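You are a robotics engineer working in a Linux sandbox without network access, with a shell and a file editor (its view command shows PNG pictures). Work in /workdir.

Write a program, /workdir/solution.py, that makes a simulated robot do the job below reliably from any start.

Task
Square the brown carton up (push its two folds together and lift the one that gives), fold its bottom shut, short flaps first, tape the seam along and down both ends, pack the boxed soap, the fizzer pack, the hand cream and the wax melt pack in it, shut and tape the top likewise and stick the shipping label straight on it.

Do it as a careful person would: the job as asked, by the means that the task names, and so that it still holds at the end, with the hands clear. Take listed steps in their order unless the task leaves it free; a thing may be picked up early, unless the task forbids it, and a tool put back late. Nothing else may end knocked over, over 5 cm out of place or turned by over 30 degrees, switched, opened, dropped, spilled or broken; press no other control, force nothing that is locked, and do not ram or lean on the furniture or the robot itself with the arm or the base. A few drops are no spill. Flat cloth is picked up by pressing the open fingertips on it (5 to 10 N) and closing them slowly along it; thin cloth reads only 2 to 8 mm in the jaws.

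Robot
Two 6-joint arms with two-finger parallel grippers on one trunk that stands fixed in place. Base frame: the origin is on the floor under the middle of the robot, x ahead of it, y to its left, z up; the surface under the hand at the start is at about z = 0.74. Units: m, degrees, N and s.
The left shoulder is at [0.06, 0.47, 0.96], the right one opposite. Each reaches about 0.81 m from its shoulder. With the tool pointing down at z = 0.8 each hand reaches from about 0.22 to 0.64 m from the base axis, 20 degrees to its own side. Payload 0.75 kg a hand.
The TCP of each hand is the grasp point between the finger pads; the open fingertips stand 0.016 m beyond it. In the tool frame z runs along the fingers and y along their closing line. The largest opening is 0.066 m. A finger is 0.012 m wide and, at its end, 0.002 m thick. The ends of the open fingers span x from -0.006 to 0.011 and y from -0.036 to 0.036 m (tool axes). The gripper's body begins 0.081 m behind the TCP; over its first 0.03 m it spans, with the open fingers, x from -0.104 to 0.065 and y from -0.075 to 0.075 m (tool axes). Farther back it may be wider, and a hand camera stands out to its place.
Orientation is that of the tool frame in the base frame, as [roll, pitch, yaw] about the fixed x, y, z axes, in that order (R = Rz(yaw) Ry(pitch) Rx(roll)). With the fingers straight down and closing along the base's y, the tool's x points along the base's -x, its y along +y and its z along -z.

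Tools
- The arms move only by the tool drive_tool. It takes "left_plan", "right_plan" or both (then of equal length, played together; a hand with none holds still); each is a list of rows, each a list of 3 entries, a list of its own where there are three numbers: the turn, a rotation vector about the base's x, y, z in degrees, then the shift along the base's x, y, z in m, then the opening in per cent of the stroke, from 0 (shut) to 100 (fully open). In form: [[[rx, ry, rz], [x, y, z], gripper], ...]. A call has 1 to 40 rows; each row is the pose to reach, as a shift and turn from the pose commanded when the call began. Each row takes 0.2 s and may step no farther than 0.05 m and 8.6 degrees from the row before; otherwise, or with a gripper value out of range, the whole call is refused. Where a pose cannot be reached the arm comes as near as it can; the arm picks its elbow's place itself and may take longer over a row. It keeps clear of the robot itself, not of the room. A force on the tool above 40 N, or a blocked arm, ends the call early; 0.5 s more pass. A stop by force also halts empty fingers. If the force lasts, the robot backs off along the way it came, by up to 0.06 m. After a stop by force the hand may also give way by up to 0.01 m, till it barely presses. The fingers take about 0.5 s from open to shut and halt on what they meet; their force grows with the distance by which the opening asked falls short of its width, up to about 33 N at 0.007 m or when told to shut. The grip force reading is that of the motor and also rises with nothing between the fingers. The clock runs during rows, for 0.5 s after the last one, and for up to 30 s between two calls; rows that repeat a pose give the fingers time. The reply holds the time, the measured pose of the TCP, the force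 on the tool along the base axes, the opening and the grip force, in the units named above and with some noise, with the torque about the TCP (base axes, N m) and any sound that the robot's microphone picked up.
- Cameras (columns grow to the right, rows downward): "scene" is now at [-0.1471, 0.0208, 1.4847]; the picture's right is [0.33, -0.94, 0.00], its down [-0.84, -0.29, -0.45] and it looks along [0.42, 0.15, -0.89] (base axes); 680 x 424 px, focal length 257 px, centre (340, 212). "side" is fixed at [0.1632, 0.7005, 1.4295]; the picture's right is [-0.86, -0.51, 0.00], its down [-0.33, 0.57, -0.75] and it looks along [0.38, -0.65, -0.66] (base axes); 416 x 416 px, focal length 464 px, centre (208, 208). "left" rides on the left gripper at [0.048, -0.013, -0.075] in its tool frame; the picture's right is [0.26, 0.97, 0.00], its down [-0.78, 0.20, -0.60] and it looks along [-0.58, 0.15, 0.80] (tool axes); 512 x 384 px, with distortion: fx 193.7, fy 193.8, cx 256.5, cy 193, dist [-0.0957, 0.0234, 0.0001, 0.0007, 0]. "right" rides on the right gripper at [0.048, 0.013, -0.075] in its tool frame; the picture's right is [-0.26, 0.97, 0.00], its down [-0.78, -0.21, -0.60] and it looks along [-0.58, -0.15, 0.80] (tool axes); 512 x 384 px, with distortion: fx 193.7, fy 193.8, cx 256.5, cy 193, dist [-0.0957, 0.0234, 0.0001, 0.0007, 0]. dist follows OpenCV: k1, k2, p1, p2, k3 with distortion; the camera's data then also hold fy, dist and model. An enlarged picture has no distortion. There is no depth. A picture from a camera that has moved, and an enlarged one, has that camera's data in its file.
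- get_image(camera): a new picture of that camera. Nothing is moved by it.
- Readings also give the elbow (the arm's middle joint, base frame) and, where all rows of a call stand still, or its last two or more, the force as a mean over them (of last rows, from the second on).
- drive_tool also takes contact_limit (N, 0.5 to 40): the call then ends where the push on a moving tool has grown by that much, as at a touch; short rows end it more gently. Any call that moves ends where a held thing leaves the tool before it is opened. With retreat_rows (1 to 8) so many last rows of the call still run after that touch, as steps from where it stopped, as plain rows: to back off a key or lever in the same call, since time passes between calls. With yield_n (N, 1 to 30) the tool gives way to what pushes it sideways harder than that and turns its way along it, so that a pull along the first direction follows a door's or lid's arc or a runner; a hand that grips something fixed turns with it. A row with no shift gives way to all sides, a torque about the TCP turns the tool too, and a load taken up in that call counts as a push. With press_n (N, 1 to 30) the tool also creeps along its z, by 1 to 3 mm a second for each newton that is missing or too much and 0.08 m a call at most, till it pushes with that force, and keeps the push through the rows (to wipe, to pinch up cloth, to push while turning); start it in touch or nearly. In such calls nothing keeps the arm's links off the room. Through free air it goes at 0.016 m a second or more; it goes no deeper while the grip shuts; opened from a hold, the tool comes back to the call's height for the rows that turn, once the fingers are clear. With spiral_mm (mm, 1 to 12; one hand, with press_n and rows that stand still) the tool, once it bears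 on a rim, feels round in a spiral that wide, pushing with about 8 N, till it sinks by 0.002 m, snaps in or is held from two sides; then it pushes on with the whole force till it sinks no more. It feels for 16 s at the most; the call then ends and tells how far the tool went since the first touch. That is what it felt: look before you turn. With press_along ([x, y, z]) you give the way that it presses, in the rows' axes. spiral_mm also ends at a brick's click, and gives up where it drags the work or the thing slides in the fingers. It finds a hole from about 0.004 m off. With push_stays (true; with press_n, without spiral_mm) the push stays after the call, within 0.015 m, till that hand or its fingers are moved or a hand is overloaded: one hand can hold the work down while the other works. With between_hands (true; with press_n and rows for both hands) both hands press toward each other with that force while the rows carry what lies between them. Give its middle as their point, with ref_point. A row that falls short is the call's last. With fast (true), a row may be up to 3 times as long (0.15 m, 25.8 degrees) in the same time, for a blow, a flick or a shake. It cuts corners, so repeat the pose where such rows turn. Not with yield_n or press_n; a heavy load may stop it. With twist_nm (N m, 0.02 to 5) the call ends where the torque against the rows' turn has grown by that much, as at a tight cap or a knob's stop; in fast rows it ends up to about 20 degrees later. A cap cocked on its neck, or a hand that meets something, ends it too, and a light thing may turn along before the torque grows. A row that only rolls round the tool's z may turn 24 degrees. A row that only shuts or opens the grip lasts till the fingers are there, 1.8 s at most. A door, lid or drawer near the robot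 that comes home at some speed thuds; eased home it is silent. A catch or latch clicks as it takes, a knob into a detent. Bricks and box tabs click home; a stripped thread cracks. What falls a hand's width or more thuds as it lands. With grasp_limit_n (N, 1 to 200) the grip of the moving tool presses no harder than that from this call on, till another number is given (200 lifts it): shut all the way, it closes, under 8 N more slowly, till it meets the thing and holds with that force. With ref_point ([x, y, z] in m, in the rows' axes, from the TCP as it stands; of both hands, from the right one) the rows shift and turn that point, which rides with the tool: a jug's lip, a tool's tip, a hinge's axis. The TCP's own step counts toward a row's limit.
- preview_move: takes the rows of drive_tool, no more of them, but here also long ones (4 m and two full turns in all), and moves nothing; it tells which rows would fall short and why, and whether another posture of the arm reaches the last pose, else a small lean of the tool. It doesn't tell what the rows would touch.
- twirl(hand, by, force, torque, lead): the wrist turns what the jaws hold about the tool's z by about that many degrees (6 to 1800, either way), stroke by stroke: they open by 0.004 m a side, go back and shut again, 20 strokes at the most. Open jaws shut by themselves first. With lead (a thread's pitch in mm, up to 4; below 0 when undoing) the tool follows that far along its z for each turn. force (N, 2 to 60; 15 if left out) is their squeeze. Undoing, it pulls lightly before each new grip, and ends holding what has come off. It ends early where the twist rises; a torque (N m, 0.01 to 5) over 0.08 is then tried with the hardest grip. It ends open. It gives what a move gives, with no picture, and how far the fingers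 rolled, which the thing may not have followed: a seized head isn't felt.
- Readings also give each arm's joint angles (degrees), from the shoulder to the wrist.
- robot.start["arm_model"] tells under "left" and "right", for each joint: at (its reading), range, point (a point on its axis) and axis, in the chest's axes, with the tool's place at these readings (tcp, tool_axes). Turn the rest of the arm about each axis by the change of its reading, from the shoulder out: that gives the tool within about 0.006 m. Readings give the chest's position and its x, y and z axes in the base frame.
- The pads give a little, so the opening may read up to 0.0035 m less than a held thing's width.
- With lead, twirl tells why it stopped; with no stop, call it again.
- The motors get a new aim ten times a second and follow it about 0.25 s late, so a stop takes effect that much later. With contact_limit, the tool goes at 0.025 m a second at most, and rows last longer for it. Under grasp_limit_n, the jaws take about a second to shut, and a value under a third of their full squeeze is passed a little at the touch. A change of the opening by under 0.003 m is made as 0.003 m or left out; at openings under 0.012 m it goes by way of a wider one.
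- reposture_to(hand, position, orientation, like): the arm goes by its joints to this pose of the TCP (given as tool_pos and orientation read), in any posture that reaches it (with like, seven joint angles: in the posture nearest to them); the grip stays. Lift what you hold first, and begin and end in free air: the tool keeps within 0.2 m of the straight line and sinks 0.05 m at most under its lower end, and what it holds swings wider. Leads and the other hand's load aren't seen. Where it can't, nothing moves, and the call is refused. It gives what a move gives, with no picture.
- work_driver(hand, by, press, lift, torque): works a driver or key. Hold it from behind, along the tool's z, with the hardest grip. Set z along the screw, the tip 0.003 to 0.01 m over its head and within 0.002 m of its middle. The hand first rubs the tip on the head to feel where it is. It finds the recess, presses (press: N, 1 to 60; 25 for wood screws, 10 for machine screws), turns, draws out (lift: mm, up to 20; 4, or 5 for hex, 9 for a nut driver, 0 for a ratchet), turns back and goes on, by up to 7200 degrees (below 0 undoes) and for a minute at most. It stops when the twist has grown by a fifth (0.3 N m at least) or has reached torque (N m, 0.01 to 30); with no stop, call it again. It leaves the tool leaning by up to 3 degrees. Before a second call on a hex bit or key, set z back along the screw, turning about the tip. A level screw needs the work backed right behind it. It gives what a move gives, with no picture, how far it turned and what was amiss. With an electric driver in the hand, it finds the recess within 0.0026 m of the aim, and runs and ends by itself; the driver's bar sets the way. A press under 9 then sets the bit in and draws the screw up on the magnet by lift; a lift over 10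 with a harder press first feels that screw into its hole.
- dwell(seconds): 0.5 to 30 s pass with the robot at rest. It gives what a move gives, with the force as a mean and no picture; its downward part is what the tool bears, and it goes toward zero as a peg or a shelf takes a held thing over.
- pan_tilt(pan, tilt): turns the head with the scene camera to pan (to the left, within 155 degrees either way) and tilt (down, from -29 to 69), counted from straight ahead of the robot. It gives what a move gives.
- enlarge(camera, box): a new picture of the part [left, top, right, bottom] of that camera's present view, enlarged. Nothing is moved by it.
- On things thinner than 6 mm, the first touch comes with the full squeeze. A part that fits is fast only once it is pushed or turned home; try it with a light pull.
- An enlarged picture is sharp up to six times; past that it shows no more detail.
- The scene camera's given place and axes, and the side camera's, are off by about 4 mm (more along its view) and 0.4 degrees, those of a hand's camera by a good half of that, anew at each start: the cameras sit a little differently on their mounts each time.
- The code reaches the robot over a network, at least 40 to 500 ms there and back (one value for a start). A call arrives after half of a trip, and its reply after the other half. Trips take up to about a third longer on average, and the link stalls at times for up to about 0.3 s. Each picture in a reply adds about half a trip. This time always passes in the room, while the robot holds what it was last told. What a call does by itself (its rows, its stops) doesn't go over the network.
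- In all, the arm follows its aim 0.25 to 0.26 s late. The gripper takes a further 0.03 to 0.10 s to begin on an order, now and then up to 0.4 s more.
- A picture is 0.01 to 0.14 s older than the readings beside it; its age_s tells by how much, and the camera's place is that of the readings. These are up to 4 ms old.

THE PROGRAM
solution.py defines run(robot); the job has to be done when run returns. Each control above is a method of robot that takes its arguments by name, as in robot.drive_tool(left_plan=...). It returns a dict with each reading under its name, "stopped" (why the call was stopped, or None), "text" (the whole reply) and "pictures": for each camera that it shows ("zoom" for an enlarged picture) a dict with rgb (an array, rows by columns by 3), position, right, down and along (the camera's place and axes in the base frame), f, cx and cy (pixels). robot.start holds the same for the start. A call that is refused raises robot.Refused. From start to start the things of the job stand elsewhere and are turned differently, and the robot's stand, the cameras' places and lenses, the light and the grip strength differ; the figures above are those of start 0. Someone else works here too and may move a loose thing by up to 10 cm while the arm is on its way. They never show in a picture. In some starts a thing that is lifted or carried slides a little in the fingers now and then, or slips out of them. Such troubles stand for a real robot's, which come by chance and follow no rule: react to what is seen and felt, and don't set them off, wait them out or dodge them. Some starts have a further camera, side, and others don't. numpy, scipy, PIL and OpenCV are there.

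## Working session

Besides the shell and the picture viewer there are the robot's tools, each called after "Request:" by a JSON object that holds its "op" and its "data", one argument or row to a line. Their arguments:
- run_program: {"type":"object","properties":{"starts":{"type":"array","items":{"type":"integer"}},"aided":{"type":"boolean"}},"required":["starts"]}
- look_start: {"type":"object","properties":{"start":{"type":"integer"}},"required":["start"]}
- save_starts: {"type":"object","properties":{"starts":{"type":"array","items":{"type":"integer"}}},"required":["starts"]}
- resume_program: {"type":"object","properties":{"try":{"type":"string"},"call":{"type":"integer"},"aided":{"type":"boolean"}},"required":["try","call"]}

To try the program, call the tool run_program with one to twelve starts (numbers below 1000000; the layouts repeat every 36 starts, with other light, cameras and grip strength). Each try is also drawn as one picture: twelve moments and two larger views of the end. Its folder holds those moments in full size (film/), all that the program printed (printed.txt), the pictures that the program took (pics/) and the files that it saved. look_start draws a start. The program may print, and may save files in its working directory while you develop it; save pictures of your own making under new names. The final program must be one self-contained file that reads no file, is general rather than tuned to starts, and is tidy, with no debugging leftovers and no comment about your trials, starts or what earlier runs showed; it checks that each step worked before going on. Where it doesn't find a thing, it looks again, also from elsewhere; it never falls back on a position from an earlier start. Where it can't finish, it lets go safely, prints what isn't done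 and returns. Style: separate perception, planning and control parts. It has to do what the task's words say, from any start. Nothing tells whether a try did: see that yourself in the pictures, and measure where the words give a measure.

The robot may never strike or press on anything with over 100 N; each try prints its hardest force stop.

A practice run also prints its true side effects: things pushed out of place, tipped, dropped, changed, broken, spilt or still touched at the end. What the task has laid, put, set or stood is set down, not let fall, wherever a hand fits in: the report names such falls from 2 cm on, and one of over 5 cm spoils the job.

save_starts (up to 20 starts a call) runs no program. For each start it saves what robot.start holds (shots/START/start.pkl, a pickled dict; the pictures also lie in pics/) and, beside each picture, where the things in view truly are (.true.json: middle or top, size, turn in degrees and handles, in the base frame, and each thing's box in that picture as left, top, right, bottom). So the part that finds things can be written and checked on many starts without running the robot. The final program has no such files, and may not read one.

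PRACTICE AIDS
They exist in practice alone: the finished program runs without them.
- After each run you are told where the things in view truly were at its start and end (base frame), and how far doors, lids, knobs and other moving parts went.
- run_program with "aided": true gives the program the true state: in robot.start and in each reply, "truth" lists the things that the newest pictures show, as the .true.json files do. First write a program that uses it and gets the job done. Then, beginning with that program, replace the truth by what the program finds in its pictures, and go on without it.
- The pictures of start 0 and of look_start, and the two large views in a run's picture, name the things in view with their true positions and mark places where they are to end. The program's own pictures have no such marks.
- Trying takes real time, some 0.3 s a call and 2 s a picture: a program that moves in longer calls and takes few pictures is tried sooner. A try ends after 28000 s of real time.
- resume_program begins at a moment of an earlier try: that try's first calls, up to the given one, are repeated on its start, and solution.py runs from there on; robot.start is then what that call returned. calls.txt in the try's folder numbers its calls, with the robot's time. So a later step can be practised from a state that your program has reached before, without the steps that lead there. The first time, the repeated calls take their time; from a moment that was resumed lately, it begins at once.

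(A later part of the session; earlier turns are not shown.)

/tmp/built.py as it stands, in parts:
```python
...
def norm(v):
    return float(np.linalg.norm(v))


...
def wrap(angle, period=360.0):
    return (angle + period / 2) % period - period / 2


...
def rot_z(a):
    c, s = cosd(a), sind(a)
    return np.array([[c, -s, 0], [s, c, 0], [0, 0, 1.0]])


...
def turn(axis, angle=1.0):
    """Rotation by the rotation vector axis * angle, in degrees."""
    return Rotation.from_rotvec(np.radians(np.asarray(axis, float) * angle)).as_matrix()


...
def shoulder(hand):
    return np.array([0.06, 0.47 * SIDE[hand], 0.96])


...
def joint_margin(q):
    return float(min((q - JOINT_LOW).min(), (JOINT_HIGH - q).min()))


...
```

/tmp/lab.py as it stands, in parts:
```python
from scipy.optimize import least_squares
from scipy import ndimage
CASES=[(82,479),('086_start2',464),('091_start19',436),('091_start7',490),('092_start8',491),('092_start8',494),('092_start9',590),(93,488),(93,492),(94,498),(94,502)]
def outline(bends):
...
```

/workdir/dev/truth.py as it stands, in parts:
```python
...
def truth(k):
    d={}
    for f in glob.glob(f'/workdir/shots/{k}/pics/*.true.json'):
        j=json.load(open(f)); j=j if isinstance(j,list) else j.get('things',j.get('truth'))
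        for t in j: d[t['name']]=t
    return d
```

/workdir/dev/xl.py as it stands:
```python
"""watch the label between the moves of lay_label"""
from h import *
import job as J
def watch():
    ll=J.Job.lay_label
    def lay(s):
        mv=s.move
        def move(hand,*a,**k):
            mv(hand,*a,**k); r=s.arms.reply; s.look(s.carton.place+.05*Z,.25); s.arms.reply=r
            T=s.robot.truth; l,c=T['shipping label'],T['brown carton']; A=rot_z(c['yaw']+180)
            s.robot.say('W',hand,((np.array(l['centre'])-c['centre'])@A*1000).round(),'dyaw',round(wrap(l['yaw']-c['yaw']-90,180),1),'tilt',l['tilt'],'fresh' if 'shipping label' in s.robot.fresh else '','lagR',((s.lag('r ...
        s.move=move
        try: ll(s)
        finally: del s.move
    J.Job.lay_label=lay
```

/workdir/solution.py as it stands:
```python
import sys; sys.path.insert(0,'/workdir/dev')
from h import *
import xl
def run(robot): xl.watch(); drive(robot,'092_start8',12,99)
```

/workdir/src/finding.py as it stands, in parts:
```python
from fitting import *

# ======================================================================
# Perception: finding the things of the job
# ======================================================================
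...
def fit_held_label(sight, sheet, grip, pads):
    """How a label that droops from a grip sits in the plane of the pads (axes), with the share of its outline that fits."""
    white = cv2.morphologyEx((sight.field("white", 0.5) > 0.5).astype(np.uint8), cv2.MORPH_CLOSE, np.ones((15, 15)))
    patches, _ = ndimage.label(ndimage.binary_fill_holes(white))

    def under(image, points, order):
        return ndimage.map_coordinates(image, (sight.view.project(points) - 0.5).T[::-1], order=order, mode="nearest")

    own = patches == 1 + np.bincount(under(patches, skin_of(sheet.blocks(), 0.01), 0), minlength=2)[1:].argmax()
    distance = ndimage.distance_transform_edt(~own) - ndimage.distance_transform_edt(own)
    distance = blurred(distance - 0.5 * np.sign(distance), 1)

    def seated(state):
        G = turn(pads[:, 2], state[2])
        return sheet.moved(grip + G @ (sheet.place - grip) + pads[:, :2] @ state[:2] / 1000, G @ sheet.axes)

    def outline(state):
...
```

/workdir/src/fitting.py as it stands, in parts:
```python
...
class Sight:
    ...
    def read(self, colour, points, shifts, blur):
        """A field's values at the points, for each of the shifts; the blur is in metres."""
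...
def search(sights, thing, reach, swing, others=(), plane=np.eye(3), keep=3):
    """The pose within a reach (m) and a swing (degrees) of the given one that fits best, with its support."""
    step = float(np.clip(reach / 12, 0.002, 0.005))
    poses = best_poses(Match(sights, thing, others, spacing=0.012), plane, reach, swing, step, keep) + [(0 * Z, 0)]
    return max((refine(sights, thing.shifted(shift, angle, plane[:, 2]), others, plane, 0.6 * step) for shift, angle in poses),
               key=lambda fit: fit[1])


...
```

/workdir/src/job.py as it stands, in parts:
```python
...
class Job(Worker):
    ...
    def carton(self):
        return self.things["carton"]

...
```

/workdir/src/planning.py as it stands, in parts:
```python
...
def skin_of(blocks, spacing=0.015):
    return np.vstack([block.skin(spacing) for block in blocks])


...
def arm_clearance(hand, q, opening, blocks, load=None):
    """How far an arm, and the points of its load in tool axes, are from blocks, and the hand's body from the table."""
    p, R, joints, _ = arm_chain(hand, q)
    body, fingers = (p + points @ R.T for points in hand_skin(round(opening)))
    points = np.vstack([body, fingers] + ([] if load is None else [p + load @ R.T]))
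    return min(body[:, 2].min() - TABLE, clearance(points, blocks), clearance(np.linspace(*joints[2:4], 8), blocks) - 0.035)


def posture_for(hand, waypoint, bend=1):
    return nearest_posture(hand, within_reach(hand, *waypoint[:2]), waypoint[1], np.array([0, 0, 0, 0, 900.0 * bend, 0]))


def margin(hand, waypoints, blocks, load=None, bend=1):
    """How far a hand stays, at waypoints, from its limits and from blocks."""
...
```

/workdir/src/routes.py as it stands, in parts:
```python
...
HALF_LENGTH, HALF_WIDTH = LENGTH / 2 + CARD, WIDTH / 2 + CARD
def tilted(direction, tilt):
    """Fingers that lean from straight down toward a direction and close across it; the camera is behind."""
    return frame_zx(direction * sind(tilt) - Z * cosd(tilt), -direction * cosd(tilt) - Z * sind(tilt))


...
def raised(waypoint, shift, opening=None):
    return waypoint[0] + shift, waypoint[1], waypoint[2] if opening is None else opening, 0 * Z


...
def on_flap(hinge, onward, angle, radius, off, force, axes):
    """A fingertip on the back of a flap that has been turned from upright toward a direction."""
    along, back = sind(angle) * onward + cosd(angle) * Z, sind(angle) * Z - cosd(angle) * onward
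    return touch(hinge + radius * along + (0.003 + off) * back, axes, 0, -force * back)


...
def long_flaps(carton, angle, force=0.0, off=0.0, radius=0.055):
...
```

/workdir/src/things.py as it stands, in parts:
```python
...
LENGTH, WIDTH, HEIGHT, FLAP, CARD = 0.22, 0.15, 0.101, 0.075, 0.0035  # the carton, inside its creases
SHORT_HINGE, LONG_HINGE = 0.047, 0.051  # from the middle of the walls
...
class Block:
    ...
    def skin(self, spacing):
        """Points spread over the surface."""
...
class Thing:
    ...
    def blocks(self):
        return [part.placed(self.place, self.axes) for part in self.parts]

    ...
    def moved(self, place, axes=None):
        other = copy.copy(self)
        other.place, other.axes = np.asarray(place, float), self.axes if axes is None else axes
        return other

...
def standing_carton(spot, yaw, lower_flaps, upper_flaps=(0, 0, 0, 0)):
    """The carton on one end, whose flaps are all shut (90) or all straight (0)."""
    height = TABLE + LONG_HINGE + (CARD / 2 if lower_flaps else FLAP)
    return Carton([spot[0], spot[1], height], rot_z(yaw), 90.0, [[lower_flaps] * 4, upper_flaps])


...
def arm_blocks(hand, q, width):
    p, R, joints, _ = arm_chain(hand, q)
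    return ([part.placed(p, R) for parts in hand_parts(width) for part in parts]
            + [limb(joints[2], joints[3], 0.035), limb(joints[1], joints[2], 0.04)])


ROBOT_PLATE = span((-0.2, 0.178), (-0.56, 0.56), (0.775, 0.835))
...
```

```bash
cd /workdir && dev/p <<'E'
sub('finding','skin_of(sheet.blocks(), 0.01)','sheet.blocks()[1].skin(0.01)')
sub('fitting','''from scipy import ndimage
''','')
sub('finding','''from fitting import *
''','''from fitting import *
from scipy import ndimage
from scipy.optimize import least_squares
''')
E
dev/p <<'E'
exec(open('/tmp/lab.py').read().split('def outline')[0])
for run,n in CASES:
    s=sg(run,n); p,R=s.poses['right']; held=s.held['right'][1]; th=held.moved(p+R@held.place,R@held.axes)
    t,sup=fit_held_label(s,th,p,R[:,[2,0,1]]); T=s.truth['shipping label']
    # a slid prior
    G=rot_z(12); t2,sup2=fit_held_label(s,th.moved(p+G@(th.place-p)+[.006,-.005,0],G@th.axes),p,R[:,[2,0,1]])
    print(run,n,round(t.yaw,1),'true',wrap(T['yaw']+90,180),round(sup,2),'| slid',round(t2.yaw,1),round(sup2,2),round(norm(t2.place-t.place)*1000,1))
E
cat build.py; python build.py; wc solution.py; python -c "import solution"; nproc
```

```text
82 479 45.8 true 46.0 0.88 | slid 46.3 0.88 0.4
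086_start2 464 49.9 true 50.0 0.88 | slid 50.4 0.87 0.4
091_start19 436 49.2 true 49.0 0.9 | slid 49.7 0.9 0.4
091_start7 490 47.9 true 48.0 0.88 | slid 48.3 0.88 0.4
092_start8 491 46.9 true 47.0 0.88 | slid 47.1 0.89 0.6
092_start8 494 49.7 true 50.0 0.88 | slid 49.9 0.88 0.6
092_start9 590 50.5 true 51.0 0.88 | slid 50.9 0.88 0.4
93 488 47.3 true 47.0 0.89 | slid 47.5 0.89 0.6
93 492 51.0 true 51.0 0.89 | slid 51.2 0.89 0.6
94 498 51.1 true 51.0 0.89 | slid 51.3 0.88 0.8
94 502 54.9 true 55.0 0.89 | slid 55.1 0.88 0.8
"""concatenate src into one file, without the debugging lines"""
import re,sys,ast
ORDER='geometry control things vision fitting finding routes planning worker job'.split()
HEAD='''"""Squares a carton up, tapes its bottom, packs four things in it, tapes its top and labels it."""

import contextlib
import copy
import functools
import itertools

import cv2
import numpy as np
from scipy import sparse
from scipy.sparse.linalg import spsolve
from scipy.spatial import KDTree
from scipy.spatial.transform import Rotation
'''
out=[HEAD]
for m in ORDER:
    lines=[l for l in open(f'/workdir/src/{m}.py').read().split('\n') if not re.match(r'(import|from) ',l) and 'robot.say(' not in l and not l.endswith('# dev')]
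    out.append('\n'.join(lines).strip('\n')+'\n')
text=out[0]+'\n'+'\n\n'.join(out[1:])
ast.parse(text)
open(sys.argv[1] if len(sys.argv)>1 else '/workdir/solution.py','w').write(text)
print(len(text.split('\n')),'lines')
2698 lines
  2697  15652 132036 solution.py
2
```

```bash
cd /workdir && sed -i 's/^from scipy import sparse$/from scipy import ndimage, sparse\nfrom scipy.optimize import least_squares/' build.py && grep -hE "^(import|from) " src/*.py | sort -u && python build.py && python -c "import solution" && cat > dev/names.py <<'E'
"""undefined / unused global names in solution.py"""
import ast,builtins,sys,symtable,re
src=open('/workdir/solution.py').read(); tree=ast.parse(src)
top=symtable.symtable(src,'s','exec'); defined={s.get_name() for s in top.get_symbols() if s.is_assigned() or s.is_imported()}
used=set()
def walk(t):
    for s in t.get_symbols():
        if s.is_referenced() and (s.is_global() or t is top): used.add(s.get_name())
        if t is not top and t.get_type()=='function' and s.is_local() and s.is_assigned() and not s.is_referenced() and not s.get_name().startswith('_') and not any(s.get_name() in [x.get_name() for x in c.get_symbols()] for c in t.get_children()): print('unused local',t.get_name(),s.get_name())
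    for c in t.get_children(): walk(c)
walk(top)
print('undefined',sorted(used-defined-set(dir(builtins)))); print('unused',sorted(defined-used))
names=[n.name for n in tree.body if isinstance(n,(ast.FunctionDef,ast.ClassDef))]; print('twice',{n for n in names if names.count(n)>1})
for c in tree.body:
    if isinstance(c,ast.ClassDef):
        for f in c.body:
            if isinstance(f,ast.FunctionDef) and not f.name.startswith('__') and not re.search(r'\.'+f.name+r'\b',src): print('unused method',c.name,f.name)
print('long lines',sum(len(l)>140 for l in src.split('\n')))
E
python dev/names.py
```

```text
from control import *
from finding import *
from fitting import *
from geometry import *
from planning import *
from routes import *
from scipy import ndimage
from scipy import sparse
from scipy.optimize import least_squares
from scipy.sparse.linalg import spsolve
from scipy.spatial import KDTree
from scipy.spatial.transform import Rotation
from things import *
from vision import *
from worker import *
import contextlib
import copy
import cv2
import functools
import itertools
import numpy as np
2699 lines
unused local postures s
unused local postures bend
unused local play count
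unused local play p0
unused local play R0
unused local line_paths given
unused local arm_blocks p
unused local arm_blocks R
unused local bench_shade points
unused local find_carton fit
unused local tape_cover x
unused local tape_cover z
unused local tape_cover points
unused local dragged way
unused local plan_sliding spot_for
unused local gun_options way
unused local plan_pack_grasp size
unused local margins peel
undefined []
unused ['run']
twice set()
long lines 4
```

Request:
{"op": "run_program", "data": {
  "starts": [8],
  "aided": false
}}

```text
start 8: the program ran to its end; ended at 1688 s after 533 calls; force stops 0; side effects: none; picture: runs/095_start8/film.png
truly, at the start (base frame, m): brown carton middle [0.403, 0.165, 0.742], turned -90.0 degrees; boxed soap middle [0.698, 0.306, 0.763], turned -177.0 degrees; brown carton inside top [0.358, 0.165, 0.818], turned -90.0 degrees; fizzer pack middle [0.594, 0.3, 0.767], turned -177.0 degrees; hand cream middle [0.7, 0.224, 0.764], turned -177.0 degrees; wax melt pack middle [0.595, 0.22, 0.761], turned -177.0 degrees; shipping label middle [0.383, -0.175, 0.815], turned -90.0 degrees; brown carton back bottom flap middle [0.314, 0.015, 0.751], turned to 0.0 degrees (shut 90.0, open 0.0); brown carton back wall middle [0.403, 0.015, 0.751], turned to 178.0 degrees (shut 90.0, open 0.0); label feeder middle [0.409, -0.175, 0.777], turned -90.0 degrees; brown carton left bottom flap middle [0.318, 0.2, 0.748], turned to 0.0 degrees (shut 90.0, open 0.0); brown carton front bottom flap middle [0.314, 0.165, 0.742], turned to 0.0 degrees (shut 90.0, open 0.0); brown carton back top flap middle [0.492, 0.015, 0.751], turned to 0.0 degrees (shut 90.0, open 0.0); brown carton left wall middle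 [0.403, 0.2, 0.748], turned to 2.0 degrees (shut 90.0, open 0.0); brown carton left top flap middle [0.488, 0.2, 0.748], turned to 0.0 degrees (shut 90.0, open 0.0); brown carton front top flap middle [0.492, 0.165, 0.742], turned to 0.0 degrees (shut 90.0, open 0.0)
truly, at the end (base frame, m): brown carton middle [0.43, -0.011, 0.792], turned -130.0 degrees; boxed soap middle [0.374, -0.017, 0.762], turned 51.0 degrees; brown carton inside top [0.372, 0.039, 0.748], turned -130.0 degrees; fizzer pack middle [0.336, 0.062, 0.765], turned 49.0 degrees; hand cream middle [0.431, 0.054, 0.763], turned -131.0 degrees; wax melt pack middle [0.395, 0.113, 0.76], turned -131.0 degrees; shipping label middle [0.383, -0.175, 0.815], turned -90.0 degrees; pink rosette middle [0.538, 0.574, 0.786], turned -90.0 degrees; hat box price card middle [0.612, 0.57, 0.783], turned -90.0 degrees; greeting card pick middle [0.678, 0.572, 0.805], turned -90.0 degrees; green foam riser middle [0.618, 0.677, 0.777], turned -90.0 degrees
truly, parts that move: brown carton back bottom flap turns from 90 (shut) to 0 (open) degrees: 0 at the start, -8 to 90.3 on the way, 90 at the end; brown carton back wall turns from 90 (shut) to 0 (open) degrees: 178 at the start, 45 to 178 on the way, 87.7 at the end; brown carton left bottom flap turns from 90 (shut) to 0 (open) degrees: 0 at the start, 0 to 148.9 on the way, 89.7 at the end; brown carton front bottom flap turns from 90 (shut) to 0 (open) degrees: 0 at the start, 0 to 90.3 on the way, 90 at the end; brown carton back top flap turns from 90 (shut) to 0 (open) degrees: 0 at the start, -114 to 2.3 on the way, -65.6 at the end; brown carton left wall turns from 90 (shut) to 0 (open) degrees: 2 at the start, 2 to 135 on the way, 92.3 at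 the end; brown carton left top flap turns from 90 (shut) to 0 (open) degrees: 0 at the start, 0 to 141.7 on the way, 85.9 at the end; brown carton front top flap turns from 90 (shut) to 0 (open) degrees: 0 at the start, -110.4 to 3 on the way, -63.7 at the end
Trying to tape the bottom: a move ended early: stopped in row 9 (right hand): the held thing left the tool; the commanded pose is now the measured one.
Trying to fold the top shut: a move ended early: out of reach.
Trying to fold the top shut: a move ended early: out of reach.
Trying to fold the top shut: a move ended early: out of reach.
Trying to fold the top shut: a move ended early: out of reach.
Not done: fold the top shut; tape the top; put the tape gun back; stick the label on.
```

```bash
cd /workdir && ls runs/095_start8; tail -75 runs/095_start8/calls.txt | cut -c1-150 | head -40; cat src/control.py
```

```text
calls.txt
film
film.png
pics
printed.txt
solution.py
459 1418.7 s drive_tool
460 1419.0 s enlarge
461 1422.7 s drive_tool
462 1424.5 s drive_tool
463 1426.0 s drive_tool
464 1429.8 s drive_tool
465 1433.6 s drive_tool
466 1438.4 s drive_tool
467 1439.4 s reposture_to
468 1444.6 s drive_tool
469 1445.7 s reposture_to
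470 1450.7 s drive_tool
471 1456.3 s drive_tool
472 1456.6 s enlarge
473 1460.8 s drive_tool
474 1462.7 s drive_tool
475 1464.9 s drive_tool
476 1466.9 s drive_tool
477 1471.9 s drive_tool
478 1492.7 s dwell
479 1498.7 s drive_tool
480 1499.0 s enlarge
481 1499.4 s get_image
482 1499.9 s get_image
483 1505.6 s drive_tool
484 1507.2 s drive_tool
485 1508.8 s drive_tool
486 1511.0 s drive_tool
487 1511.3 s enlarge
488 1515.2 s drive_tool
489 1516.9 s drive_tool
490 1518.9 s drive_tool
491 1520.5 s drive_tool
492 1525.9 s drive_tool
493 1546.7 s dwell
494 1553.1 s drive_tool
495 1553.4 s enlarge
496 1553.9 s get_image
497 1554.3 s get_image
498 1563.0 s drive_tool
from geometry import *

# ======================================================================
# Control: soft arms with friction
# ======================================================================

DEADBAND = np.array([0.17, 0.62, 0.40, 0.06, 0.10, 0.18])  # degrees a joint trails its command
SAG = np.array([0.0, 2.5, 1.2, 0.0, 0.0, 0.0])  # degrees for each metre of the hand's lever
HAND_MASS_CENTRE = np.array([-0.01, 0.0, -0.10])
GIVE = np.array([0.76, 0.30, 0.25, 0.9, 0.4, 2.7])  # degrees a joint yields to a N m
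NO_PUSH = np.zeros(3)
STRAIGHT_WRIST = 15.0


class Arms:
    """Moves the hands along true poses, allowing for zero errors, sag and friction of the joints."""

    def __init__(self, robot):
        self.robot = robot
        self.reply = robot.start
        self.zero = {h: np.zeros(6) for h in HANDS}
        self.grip = {h: 100.0 for h in HANDS}
        self.load = {h: (0.0, np.zeros(3)) for h in HANDS}
        self.point = {h: np.zeros(3) for h in HANDS}  # where the hand pushes, in tool axes
        self.aim, self.sent, self.lean, self.trim, self.push = {}, {}, {}, {}, {}
        self.unsure = set()  # hands whose last command is only guessed
        for h in HANDS:
            self.guess_command(h)

    # ---- readings

    def read_pose(self, hand):
        axes = Rotation.from_euler("xyz", self.reply[hand + "_orientation"], degrees=True).as_matrix()
        return np.array(self.reply[hand + "_tool_pos"]), axes

    def read_joints(self, hand):
        q = np.delete(self.reply[hand + "_joint angles"], 2)
        options = postures(hand, *self.read_pose(hand))
        best = min(options, key=lambda o: np.abs(o - q).sum(), default=q)
        return best if np.abs(best - q).max() < 1 else q

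    def joints(self, hand):
        return self.read_joints(hand) + self.zero[hand]

    def pose(self, hand):
        return forward(hand, self.joints(hand))

    def aimed(self, hand):
        return forward(hand, self.aim[hand])

    def width(self, hand):
        return self.reply[hand + "_grip_width"]

    def force(self, hand):
        return np.array(self.reply[hand + "_force"])

    # ---- commands

    def sag(self, hand, q):
        p, R = forward(hand, q)
        weight, centre = self.load[hand]
        return (SAG * jacobian(hand, q, p + R @ HAND_MASS_CENTRE)[2]
                + GIVE * weight * jacobian(hand, q, p + R @ centre)[2])

    def adopt(self, hand):
        """Take the measured pose for the one aimed at."""
        self.aim[hand] = self.joints(hand)
        self.lean[hand], self.trim[hand], self.push[hand] = np.zeros(6), np.zeros(6), np.zeros(3)

    def guess_command(self, hand):
        q = self.read_joints(hand)
        self.sent[hand] = q + self.sag(hand, q)
        self.unsure.add(hand)
        self.adopt(hand)

    def command_rows(self, hand, path):
        """For each step of a path: joints to command, grip, joints aimed at, side of the friction, push."""
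        rows = [(self.sent[hand], self.grip[hand], self.aim[hand], self.lean[hand], self.push[hand])]
        for q, grip, push in path:
            lean = np.clip(rows[-1][3] + (q - rows[-1][2]) / 0.05, -1, 1)
            p, R = forward(hand, q)
            give = GIVE * (push @ jacobian(hand, q, p + R @ self.point[hand])[:3])
            allowance = self.sag(hand, q) + DEADBAND * lean + self.trim[hand] + give
            rows.append((np.clip(q - self.zero[hand] + allowance, JOINT_LOW + 0.5, JOINT_HIGH - 0.5), grip, q, lean, push))
        return rows

    @staticmethod
    def smoothed(rows):
        """Split rows that step too far, or change the allowance for friction and load too fast."""
        out = {h: [] for h in rows}
        for i in range(1, len(next(iter(rows.values())))):
            parts = 1
            for h in rows:
                a, b = rows[h][i - 1], rows[h][i]
                (p0, R0), (p1, R1) = forward(h, a[0]), forward(h, b[0])
                parts = max(parts, norm(p1 - p0) / 0.045, norm(rotvec(R1 @ R0.T)) / 8,
                            np.abs(b[0] - b[2] - a[0] + a[2]).max() / 0.65)
            parts = int(np.ceil(parts))
            for h in rows:
                a, b = rows[h][i - 1], rows[h][i]
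                out[h] += [(a[0] + t * (b[0] - a[0]), b[1], a[2] + t * (b[2] - a[2]), b[3], b[4])
                           for t in np.arange(1, parts + 1) / parts]
        return out

    def play(self, paths, hold=1, **options):
        """Run paths {hand: [(joints, grip, push)]} together; False if the robot ended them early."""
        count = max(len(path) for path in paths.values()) + hold
        rows = self.smoothed({h: self.command_rows(h, path + path[-1:] * (count - len(path)))
                              for h, path in paths.items()})
        for first in range(0, len(next(iter(rows.values()))), 40):
            plans = {}
            for h in rows:
                p0, R0 = forward(h, self.sent[h])
                poses = [(*forward(h, row[0]), row[1]) for row in rows[h][first:first + 40]]
                plans[h + "_plan"] = [[rotvec(R @ R0.T).tolist(), (p - p0).tolist(), float(grip)] for p, R, grip in poses]
            self.reply = self.robot.drive_tool(**plans, **options)
            for h in rows:
                self.sent[h], self.grip[h], self.aim[h], self.lean[h], self.push[h] = rows[h][first:first + 40][-1]
            if self.reply["stopped"] or "out of reach" in self.reply["text"]:
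                for h in rows:
                    self.guess_command(h)
                return False
        return True

    def line_paths(self, routes, step, swing):
        """Joint paths along straight lines through routes {hand: [(position, axes, grip, push)]}; None keeps a value."""
        now = {h: (*self.aimed(h), self.grip[h], self.push[h]) for h in routes}
        paths = {h: [] for h in routes}
        for i in range(max(len(route) for route in routes.values())):
            goal = {}
            for h, route in routes.items():
                given = tuple(route[min(i, len(route) - 1)]) + (None, None, None)
                goal[h] = [now[h][k] if given[k] is None else given[k] for k in range(4)]
            turns = {h: rotvec(goal[h][1] @ now[h][1].T) for h in routes}
            count = max(max(norm(goal[h][0] - now[h][0]) / step, norm(turns[h]) / swing) for h in routes)
            count = max(1, int(np.ceil(count - 1e-6)))
            for h in routes:
                for part in np.arange(1, count + 1) / count:
                    like = paths[h][-1][0] if paths[h] else self.aim[h]
                    p, push = (now[h][k] + part * (goal[h][k] - now[h][k]) for k in (0, 3))
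                    R = turn(turns[h], part) @ now[h][1]
                    paths[h].append((nearest_posture(h, within_reach(h, p, R), R, like), goal[h][2], push))
            now = goal
        return paths

    def move(self, step=0.03, swing=6.0, hold=1, left=None, right=None, **options):
        routes = {h: route for h, route in zip(HANDS, (left, right)) if route is not None}
        return self.play(self.line_paths(routes, step, swing), hold, **options)

    def joint_path(self, hand, start, end, grip):
        samples = [start + t * (end - start) for t in np.linspace(0, 1, 120)]
        poses = [forward(hand, q) for q in samples]
        path, last = [], 0
        for i in range(1, len(samples) - 1):
            (p0, R0), (p1, R1) = poses[last], poses[i + 1]
            if norm(p1 - p0) > 0.03 or np.trace(R1 @ R0.T) < 1 + 2 * cosd(6) or np.abs(samples[i + 1] - samples[last]).max() > 10:
                path.append((samples[i], grip, NO_PUSH))
                last = i
        return path + [(end, grip, NO_PUSH)]

    def reposture(self, hand, q):
        """Command joint angles outright. Unlike rows, that can pass the straight wrist and needs no earlier command."""
        row = self.command_rows(hand, [(q, self.grip[hand], NO_PUSH)])[-1]
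        p, R = forward(hand, row[0])
        self.reply = self.robot.reposture_to(hand=hand, position=p.tolist(), like=np.insert(row[0], 2, 0).tolist(),
                                             orientation=Rotation.from_matrix(R).as_euler("xyz", degrees=True).tolist())
        self.sent[hand], self.grip[hand], self.aim[hand], self.lean[hand], self.push[hand] = row
        self.unsure.discard(hand)

    def travel(self, left=None, right=None, hold=1, bend=1):
        """Move by the joints through routes of poses (position, axes[, grip]) or of joint angles."""
        paths = {}
        for h, route in zip(HANDS, (left, right)):
            if route is None:
                continue
            q, grip, paths[h], self.trim[h] = self.aim[h], self.grip[h], [], np.zeros(6)
            for goal in route:
                if isinstance(goal, np.ndarray):
                    end = goal
                else:
                    end = nearest_posture(h, goal[0], goal[1], np.array([0, 0, 0, 0, 900.0 * bend, 0]))
                    grip = goal[2] if len(goal) > 2 else grip
                paths[h] += self.joint_path(h, q, end, grip)
                q = end
        for h, path in paths.items():
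            straight = [i for i, step in enumerate(path[:-1]) if abs(step[0][4]) < STRAIGHT_WRIST]
            if straight:
                if straight[0] > 0 and not self.play({h: path[:straight[0]]}, 0):
                    return False
                self.reposture(h, path[straight[-1] + 1][0])
                paths[h] = path[straight[-1] + 1:]
        if not self.play(paths, hold):
            return False
        for h in sorted(self.unsure & set(paths)):
            self.reposture(h, self.aim[h])
        return True

    def settle(self, *hands, tolerance=0.0013, tries=3):
        """In free air, trim the commands until the hands stand where they were sent.

        A joint that has to go back passes its goal a little, so that it comes to rest from the same side as before.
        """
        for _ in range(tries):
            paths = {}
            for h in hands:
                if norm(self.pose(h)[0] - self.aimed(h)[0]) > tolerance:
                    error = self.aim[h] - self.joints(h)
                    error[np.abs(error) < 0.04] = 0
                    self.trim[h] = self.trim[h] + np.clip(error, -1.5, 1.5)
                    beyond = self.aim[h] + 0.15 * np.sign(error) * (error * self.lean[h] <= 0)
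                    paths[h] = [(q, self.grip[h], NO_PUSH) for q in (beyond, beyond, self.aim[h])]
            if not paths or not self.play(paths):
                break
```

```bash
cd /workdir && sed -n '440,533p' runs/095_start8/calls.txt | awk '{printf "%s:%s ",$1,substr($4,1,3)}'; echo; ls runs/095_start8/film; ls runs/095_start8/pics | tail -12 | tr '\n' ' '; dev/p <<'E'
c=standing_carton((0.372,0.039),50,90,(86,86,-65,-65))
for cc in (c,standing_carton((0.365,0.048),46.8,90,(86,86,-65,-65))):
  for begin in (-58,-66,-72):
    for name,row in (('hover',long_flaps(cc,0,0,0.03-begin*0.0016,0.13)),('a',long_flaps(cc,begin,0,0.03,0.11)),('b',long_flaps(cc,begin,off=0.015-begin*0.0002)),('c',long_flaps(cc,begin,1)),('d',long_flaps(cc,begin+30,3))):
        o=[]
        for h in HANDS:
            p,R=row[h][:2]; q=posture_for(h,row[h]); o.append(f"{h[0]} reach {(REACH-norm(p-WRIST_TO_TCP*R[:,2]-shoulder(h)))*1000:.0f} jm {joint_margin(q):.0f} q5 {q[4]:.0f} plate {arm_clearance(h,q,0,[ROBOT_PLATE])*1000:.0f}")
        qs={h:posture_for(h,row[h]) for h in HANDS}
        print(begin,name,o,'arms',round(arm_clearance('left',qs['left'],0,arm_blocks('right',qs['right'],0))*1000))
E
```

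```text
440:dri 441:dri 442:rep 443:dri 444:rep 445:dri 446:dri 447:enl 448:dri 449:dri 450:dri 451:dri 452:dri 453:dwe 454:dri 455:enl 456:get 457:get 458:dri 459:dri 460:enl 461:dri 462:dri 463:dri 464:dri 465:dri 466:dri 467:rep 468:dri 469:rep 470:dri 471:dri 472:enl 473:dri 474:dri 475:dri 476:dri 477:dri 478:dwe 479:dri 480:enl 481:get 482:get 483:dri 484:dri 485:dri 486:dri 487:enl 488:dri 489:dri 490:dri 491:dri 492:dri 493:dwe 494:dri 495:enl 496:get 497:get 498:dri 499:dri 500:enl 501:dri 502:dri 503:dri 504:dri 505:dri 506:dri 507:rep 508:dri 509:rep 510:dri 511:dri 512:enl 513:dri 514:dri 515:dri 516:dri 517:dwe 518:dri 519:enl 520:get 521:get 522:dri 523:dri 524:enl 525:dri 526:dri 527:dri 528:dri 529:dri 530:dri 531:rep 532:dri 533:rep 
00_0s.png
01_50s.png
02_92s.png
03_154s.png
04_219s.png
05_388s.png
06_548s.png
07_812s.png
08_949s.png
09_1176s.png
10_1398s.png
11_1688s.png
560_zoom.json 560_zoom.png 572_zoom.json 572_zoom.png 580_zoom.json 580_zoom.png 581_left.json 581_left.png 582_right.json 582_right.png 585_zoom.json 585_zoom.png -58 hover ['l reach 309 jm 45 q5 50 plate 65', 'r reach 69 jm 38 q5 59 plate 65'] arms 65
-58 a ['l reach 410 jm 24 q5 42 plate 26', 'r reach 78 jm 24 q5 64 plate 65'] arms 65
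-58 b ['l reach 363 jm 34 q5 44 plate 28', 'r reach 99 jm 25 q5 58 plate 65'] arms 65
-58 c ['l reach 348 jm 37 q5 40 plate 48', 'r reach 103 jm 28 q5 57 plate 65'] arms 65
-58 d ['l reach 292 jm 49 q5 35 plate 65', 'r reach 113 jm 35 q5 47 plate 65'] arms 65
-66 hover ['l reach 319 jm 43 q5 50 plate 65', 'r reach 64 jm 37 q5 60 plate 65'] arms 65
-66 a ['l reach 421 jm 22 q5 50 plate 5', 'r reach 74 jm 20 q5 66 plate 65'] arms 65
-66 b ['l reach 369 jm 32 q5 49 plate 23', 'r reach 96 jm 22 q5 60 plate 65'] arms 65
-66 c ['l reach 358 jm 34 q5 45 plate 39', 'r reach 100 jm 26 q5 60 plate 65'] arms 65
-66 d ['l reach 308 jm 45 q5 35 plate 65', 'r reach 111 jm 34 q5 50 plate 65'] arms 65
-72 hover ['l reach 327 jm 41 q5 50 plate 65', 'r reach 61 jm 36 q5 62 plate 65'] arms 65
-72 a ['l reach 424 jm 21 q5 55 plate -6', 'r reach 72 jm 18 q5 67 plate 65'] arms 65
-72 b ['l reach 370 jm 32 q5 53 plate 24', 'r reach 94 jm 20 q5 61 plate 64'] arms 60
-72 c ['l reach 363 jm 33 q5 48 plate 35', 'r reach 98 jm 24 q5 61 plate 65'] arms 65
-72 d ['l reach 320 jm 43 q5 35 plate 65', 'r reach 109 jm 32 q5 52 plate 65'] arms 65
-58 hover ['l reach 311 jm 44 q5 55 plate 65', 'r reach 87 jm 42 q5 54 plate 65'] arms 65
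-58 a ['l reach 412 jm 24 q5 46 plate 29', 'r reach 100 jm 28 q5 59 plate 65'] arms 65
-58 b ['l reach 366 jm 33 q5 46 plate 32', 'r reach 117 jm 28 q5 53 plate 65'] arms 65
-58 c ['l reach 351 jm 36 q5 43 plate 50', 'r reach 121 jm 31 q5 53 plate 65'] arms 65
-58 d ['l reach 295 jm 48 q5 39 plate 65', 'r reach 127 jm 38 q5 42 plate 65'] arms 65
-66 hover ['l reach 322 jm 42 q5 55 plate 65', 'r reach 83 jm 41 q5 55 plate 65'] arms 65
-66 a ['l reach 424 jm 21 q5 52 plate 8', 'r reach 97 jm 24 q5 61 plate 65'] arms 65
-66 b ['l reach 372 jm 32 q5 51 plate 29', 'r reach 115 jm 25 q5 56 plate 65'] arms 65
-66 c ['l reach 362 jm 34 q5 47 plate 42', 'r reach 119 jm 29 q5 55 plate 65'] arms 65
-66 d ['l reach 312 jm 44 q5 38 plate 65', 'r reach 126 jm 36 q5 45 plate 65'] arms 65
-72 hover ['l reach 329 jm 41 q5 56 plate 65', 'r reach 80 jm 41 q5 56 plate 65'] arms 65
-72 a ['l reach 427 jm 21 q5 56 plate -5', 'r reach 95 jm 22 q5 62 plate 65'] arms 65
-72 b ['l reach 374 jm 31 q5 54 plate 29', 'r reach 113 jm 23 q5 57 plate 64'] arms 60
-72 c ['l reach 367 jm 33 q5 50 plate 39', 'r reach 117 jm 27 q5 57 plate 65'] arms 65
-72 d ['l reach 324 jm 42 q5 39 plate 65', 'r reach 125 jm 35 q5 47 plate 65'] arms 65
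```

```bash
cd /workdir && grep -h "out of reach" runs/*/dev.log | cut -c1-330 | sed 's/^\[[0-9]*\] //' | sort | uniq | shuf -n 5 --random-source=<(yes); grep -h "seek carton" runs/08[2-9]*/dev.log runs/09*/dev.log | grep -o "fl\[[-0-9]*, [-0-9]*, -[0-9]*, -[0-9]*\]" | sort | uniq -c | head -20; dev/p <<'E'
import routes
def lf(carton, angle, force=0.0, off=0.0, radius=0.055):
    left, away, row = carton.axes[:, 0], -carton.axes[:, 1], {}
    for hand in HANDS:
        inward = SIDE[hand] * away
        axes = turn(np.cross(inward, Z), np.interp(angle, [-55, 0, 90], [49, 25, 8])) @ tilted(-SIDE[hand] * left, 35)
        hinge = carton.place + LONG_HINGE * Z - (HALF_WIDTH - CARD / 2) * inward
        row[hand] = on_flap(hinge, inward, angle, radius, off, force, axes @ rot_z(180 * (hand == "left")))
    return row
for spot,yaw in (((0.372,0.039),50),((0.335,0.04),45),((0.335,0.0),45),((0.35,0.09),45)):
  for begin in (-50,-58,-66,-74):
    cc=standing_carton(spot,yaw,90,(86,86,begin,begin)); o=[]
    for name,row in (('a',lf(cc,begin,0,0.025,0.1)),('b',lf(cc,begin,off=0.025))):
        q=posture_for('left',row['left']); o.append(f"{name} plate {arm_clearance('left',q,0,[ROBOT_PLATE])*1000:.0f} carton {min(arm_clearance(h,posture_for(h,row[h]),0,cc.blocks()) for h in HANDS)*1000:.0f}")
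    for name,row in (('olda',long_flaps(cc,begin,0,0.03,0.11)),('oldb',long_flaps(cc,begin,off=0.015-begin*.0002))):
        q=posture_for('left',row['left']); o.append(f"{name} plate {arm_clearance('left',q,0,[ROBOT_PLATE])*1000:.0f} carton {min(arm_clearance(h,posture_for(h,row[h]),0,cc.blocks()) for h in HANDS)*1000:.0f}")
    print(spot,begin,o)
E
```

```text
geometry.Failure: a move ended early: out of reach
    raise Failure("a move ended early: " + (self.arms.reply["stopped"] or "out of reach"))
drive_tool ["right hand out of reach, approached as far as the arm can: row 1 (row 1: the arm can't take that pose from this posture; short by 0.0 m and "]
drive_tool ['left hand out of reach, approached as far as the arm can: row 20 (row 20: the arm would meet the other arm; short by 0.006 m and 0.0 degrees)', 'heard: rip']
drive_tool ["right hand out of reach, approached as far as the arm can: row 1 (row 1: the arm would meet the robot's body; short by 0.015 m and 4.0 degre", 'the right wrist leant on something, up to 20 N']
      1 fl[0, 0, -56, -60]
      1 fl[0, 0, -56, -61]
      1 fl[0, 0, -57, -59]
      2 fl[0, 0, -57, -60]
      1 fl[0, 0, -58, -56]
      1 fl[0, 0, -58, -62]
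      1 fl[0, 0, -62, -60]
      1 fl[0, 0, -63, -61]
      1 fl[0, 0, -64, -61]
      1 fl[0, 0, -65, -58]
      2 fl[0, 0, -65, -60]
      1 fl[84, 82, -57, -57]
      1 fl[84, 83, -58, -58]
      2 fl[84, 84, -58, -58]
      1 fl[84, 84, -62, -62]
      1 fl[85, 83, -57, -57]
      1 fl[85, 84, -57, -57]
      1 fl[85, 85, -57, -57]
      1 fl[85, 85, -62, -62]
      1 fl[85, 85, -65, -65]
(0.372, 0.039) -50 ['a plate 49 carton 29', 'b plate 37 carton 8', 'olda plate 47 carton 39', 'oldb plate 37 carton 8']
(0.372, 0.039) -58 ['a plate 32 carton 29', 'b plate 30 carton 5', 'olda plate 26 carton 39', 'oldb plate 28 carton 7']
(0.372, 0.039) -66 ['a plate 18 carton 29', 'b plate 27 carton 1', 'olda plate 5 carton 39', 'oldb plate 23 carton 5']
(0.372, 0.039) -74 ['a plate 4 carton 28', 'b plate 26 carton -1', 'olda plate -10 carton 40', 'oldb plate 24 carton 3']
(0.335, 0.04) -50 ['a plate 42 carton 29', 'b plate 26 carton 8', 'olda plate 41 carton 39', 'oldb plate 25 carton 8']
(0.335, 0.04) -58 ['a plate 25 carton 29', 'b plate 14 carton 5', 'olda plate 20 carton 39', 'oldb plate 10 carton 7']
(0.335, 0.04) -66 ['a plate 11 carton 29', 'b plate 8 carton 1', 'olda plate 1 carton 39', 'oldb plate 6 carton 5']
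(0.335, 0.04) -74 ['a plate -2 carton 28', 'b plate 8 carton -1', 'olda plate -14 carton 40', 'oldb plate 7 carton 3']
(0.335, 0.0) -50 ['a plate 42 carton 29', 'b plate 26 carton 8', 'olda plate 41 carton 39', 'oldb plate 25 carton 8']
(0.335, 0.0) -58 ['a plate 25 carton 29', 'b plate 14 carton 5', 'olda plate 20 carton 39', 'oldb plate 10 carton 7']
(0.335, 0.0) -66 ['a plate 11 carton 29', 'b plate 8 carton 1', 'olda plate 1 carton 39', 'oldb plate 6 carton 5']
(0.335, 0.0) -74 ['a plate -2 carton 28', 'b plate 8 carton -1', 'olda plate -14 carton 40', 'oldb plate 7 carton 3']
(0.35, 0.09) -50 ['a plate 48 carton 29', 'b plate 34 carton 8', 'olda plate 47 carton 39', 'oldb plate 34 carton 8']
(0.35, 0.09) -58 ['a plate 31 carton 29', 'b plate 25 carton 5', 'olda plate 26 carton 39', 'oldb plate 23 carton 7']
(0.35, 0.09) -66 ['a plate 17 carton 29', 'b plate 23 carton 1', 'olda plate 5 carton 39', 'oldb plate 21 carton 5']
(0.35, 0.09) -74 ['a plate 4 carton 28', 'b plate 23 carton -1', 'olda plate -10 carton 40', 'oldb plate 22 carton 3']
```

```bash
cd /workdir && dev/p <<'E'
def sh(row,c,a): return {h:raised(w,a*c.axes[:,0]) for h,w in row.items()}
for spot,yaw in (((0.372,0.039),50),((0.335,0.04),45),((0.335,-0.06),40),((0.35,0.12),45)):
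  for begin in (-58,-66,-74):
    cc=standing_carton(spot,yaw,90,(86,86,begin,begin)); o=[]
    for a in (0.03,0.05):
      for name,row in (('a',long_flaps(cc,begin,0,0.025,0.1)),('b',long_flaps(cc,begin,off=0.028))):
        row=sh(row,cc,a); q=posture_for('left',row['left']); o.append(f"{name}{a} plate {arm_clearance('left',q,0,[ROBOT_PLATE])*1000:.0f} mR {margin('right',[row['right']],[])*1000:.0f}")
    print(spot,begin,o)
E
```

```text
(0.372, 0.039) -58 ['a0.03 plate 36 mR 32', 'b0.03 plate 45 mR 33', 'a0.05 plate 44 mR 23', 'b0.05 plate 58 mR 25']
(0.372, 0.039) -66 ['a0.03 plate 19 mR 26', 'b0.03 plate 43 mR 28', 'a0.05 plate 30 mR 17', 'b0.05 plate 56 mR 20']
(0.372, 0.039) -74 ['a0.03 plate 12 mR 21', 'b0.03 plate 44 mR 24', 'a0.05 plate 25 mR 12', 'b0.05 plate 55 mR 17']
(0.335, 0.04) -58 ['a0.03 plate 30 mR 55', 'b0.03 plate 28 mR 52', 'a0.05 plate 36 mR 48', 'b0.05 plate 42 mR 46']
(0.335, 0.04) -66 ['a0.03 plate 10 mR 49', 'b0.03 plate 27 mR 47', 'a0.05 plate 18 mR 43', 'b0.05 plate 41 mR 41']
(0.335, 0.04) -74 ['a0.03 plate -1 mR 44', 'b0.03 plate 28 mR 44', 'a0.05 plate 13 mR 38', 'b0.05 plate 42 mR 38']
(0.335, -0.06) -58 ['a0.03 plate 41 mR 65', 'b0.03 plate 49 mR 65', 'a0.05 plate 51 mR 65', 'b0.05 plate 64 mR 65']
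(0.335, -0.06) -66 ['a0.03 plate 26 mR 65', 'b0.03 plate 49 mR 65', 'a0.05 plate 40 mR 62', 'b0.05 plate 62 mR 61']
(0.335, -0.06) -74 ['a0.03 plate 23 mR 61', 'b0.03 plate 43 mR 61', 'a0.05 plate 38 mR 57', 'b0.05 plate 54 mR 57']
(0.35, 0.12) -58 ['a0.03 plate 36 mR 35', 'b0.03 plate 43 mR 32', 'a0.05 plate 45 mR 26', 'b0.05 plate 57 mR 24']
(0.35, 0.12) -66 ['a0.03 plate 19 mR 30', 'b0.03 plate 42 mR 28', 'a0.05 plate 31 mR 21', 'b0.05 plate 56 mR 20']
(0.35, 0.12) -74 ['a0.03 plate 14 mR 25', 'b0.03 plate 42 mR 25', 'a0.05 plate 27 mR 16', 'b0.05 plate 51 mR 16']
```

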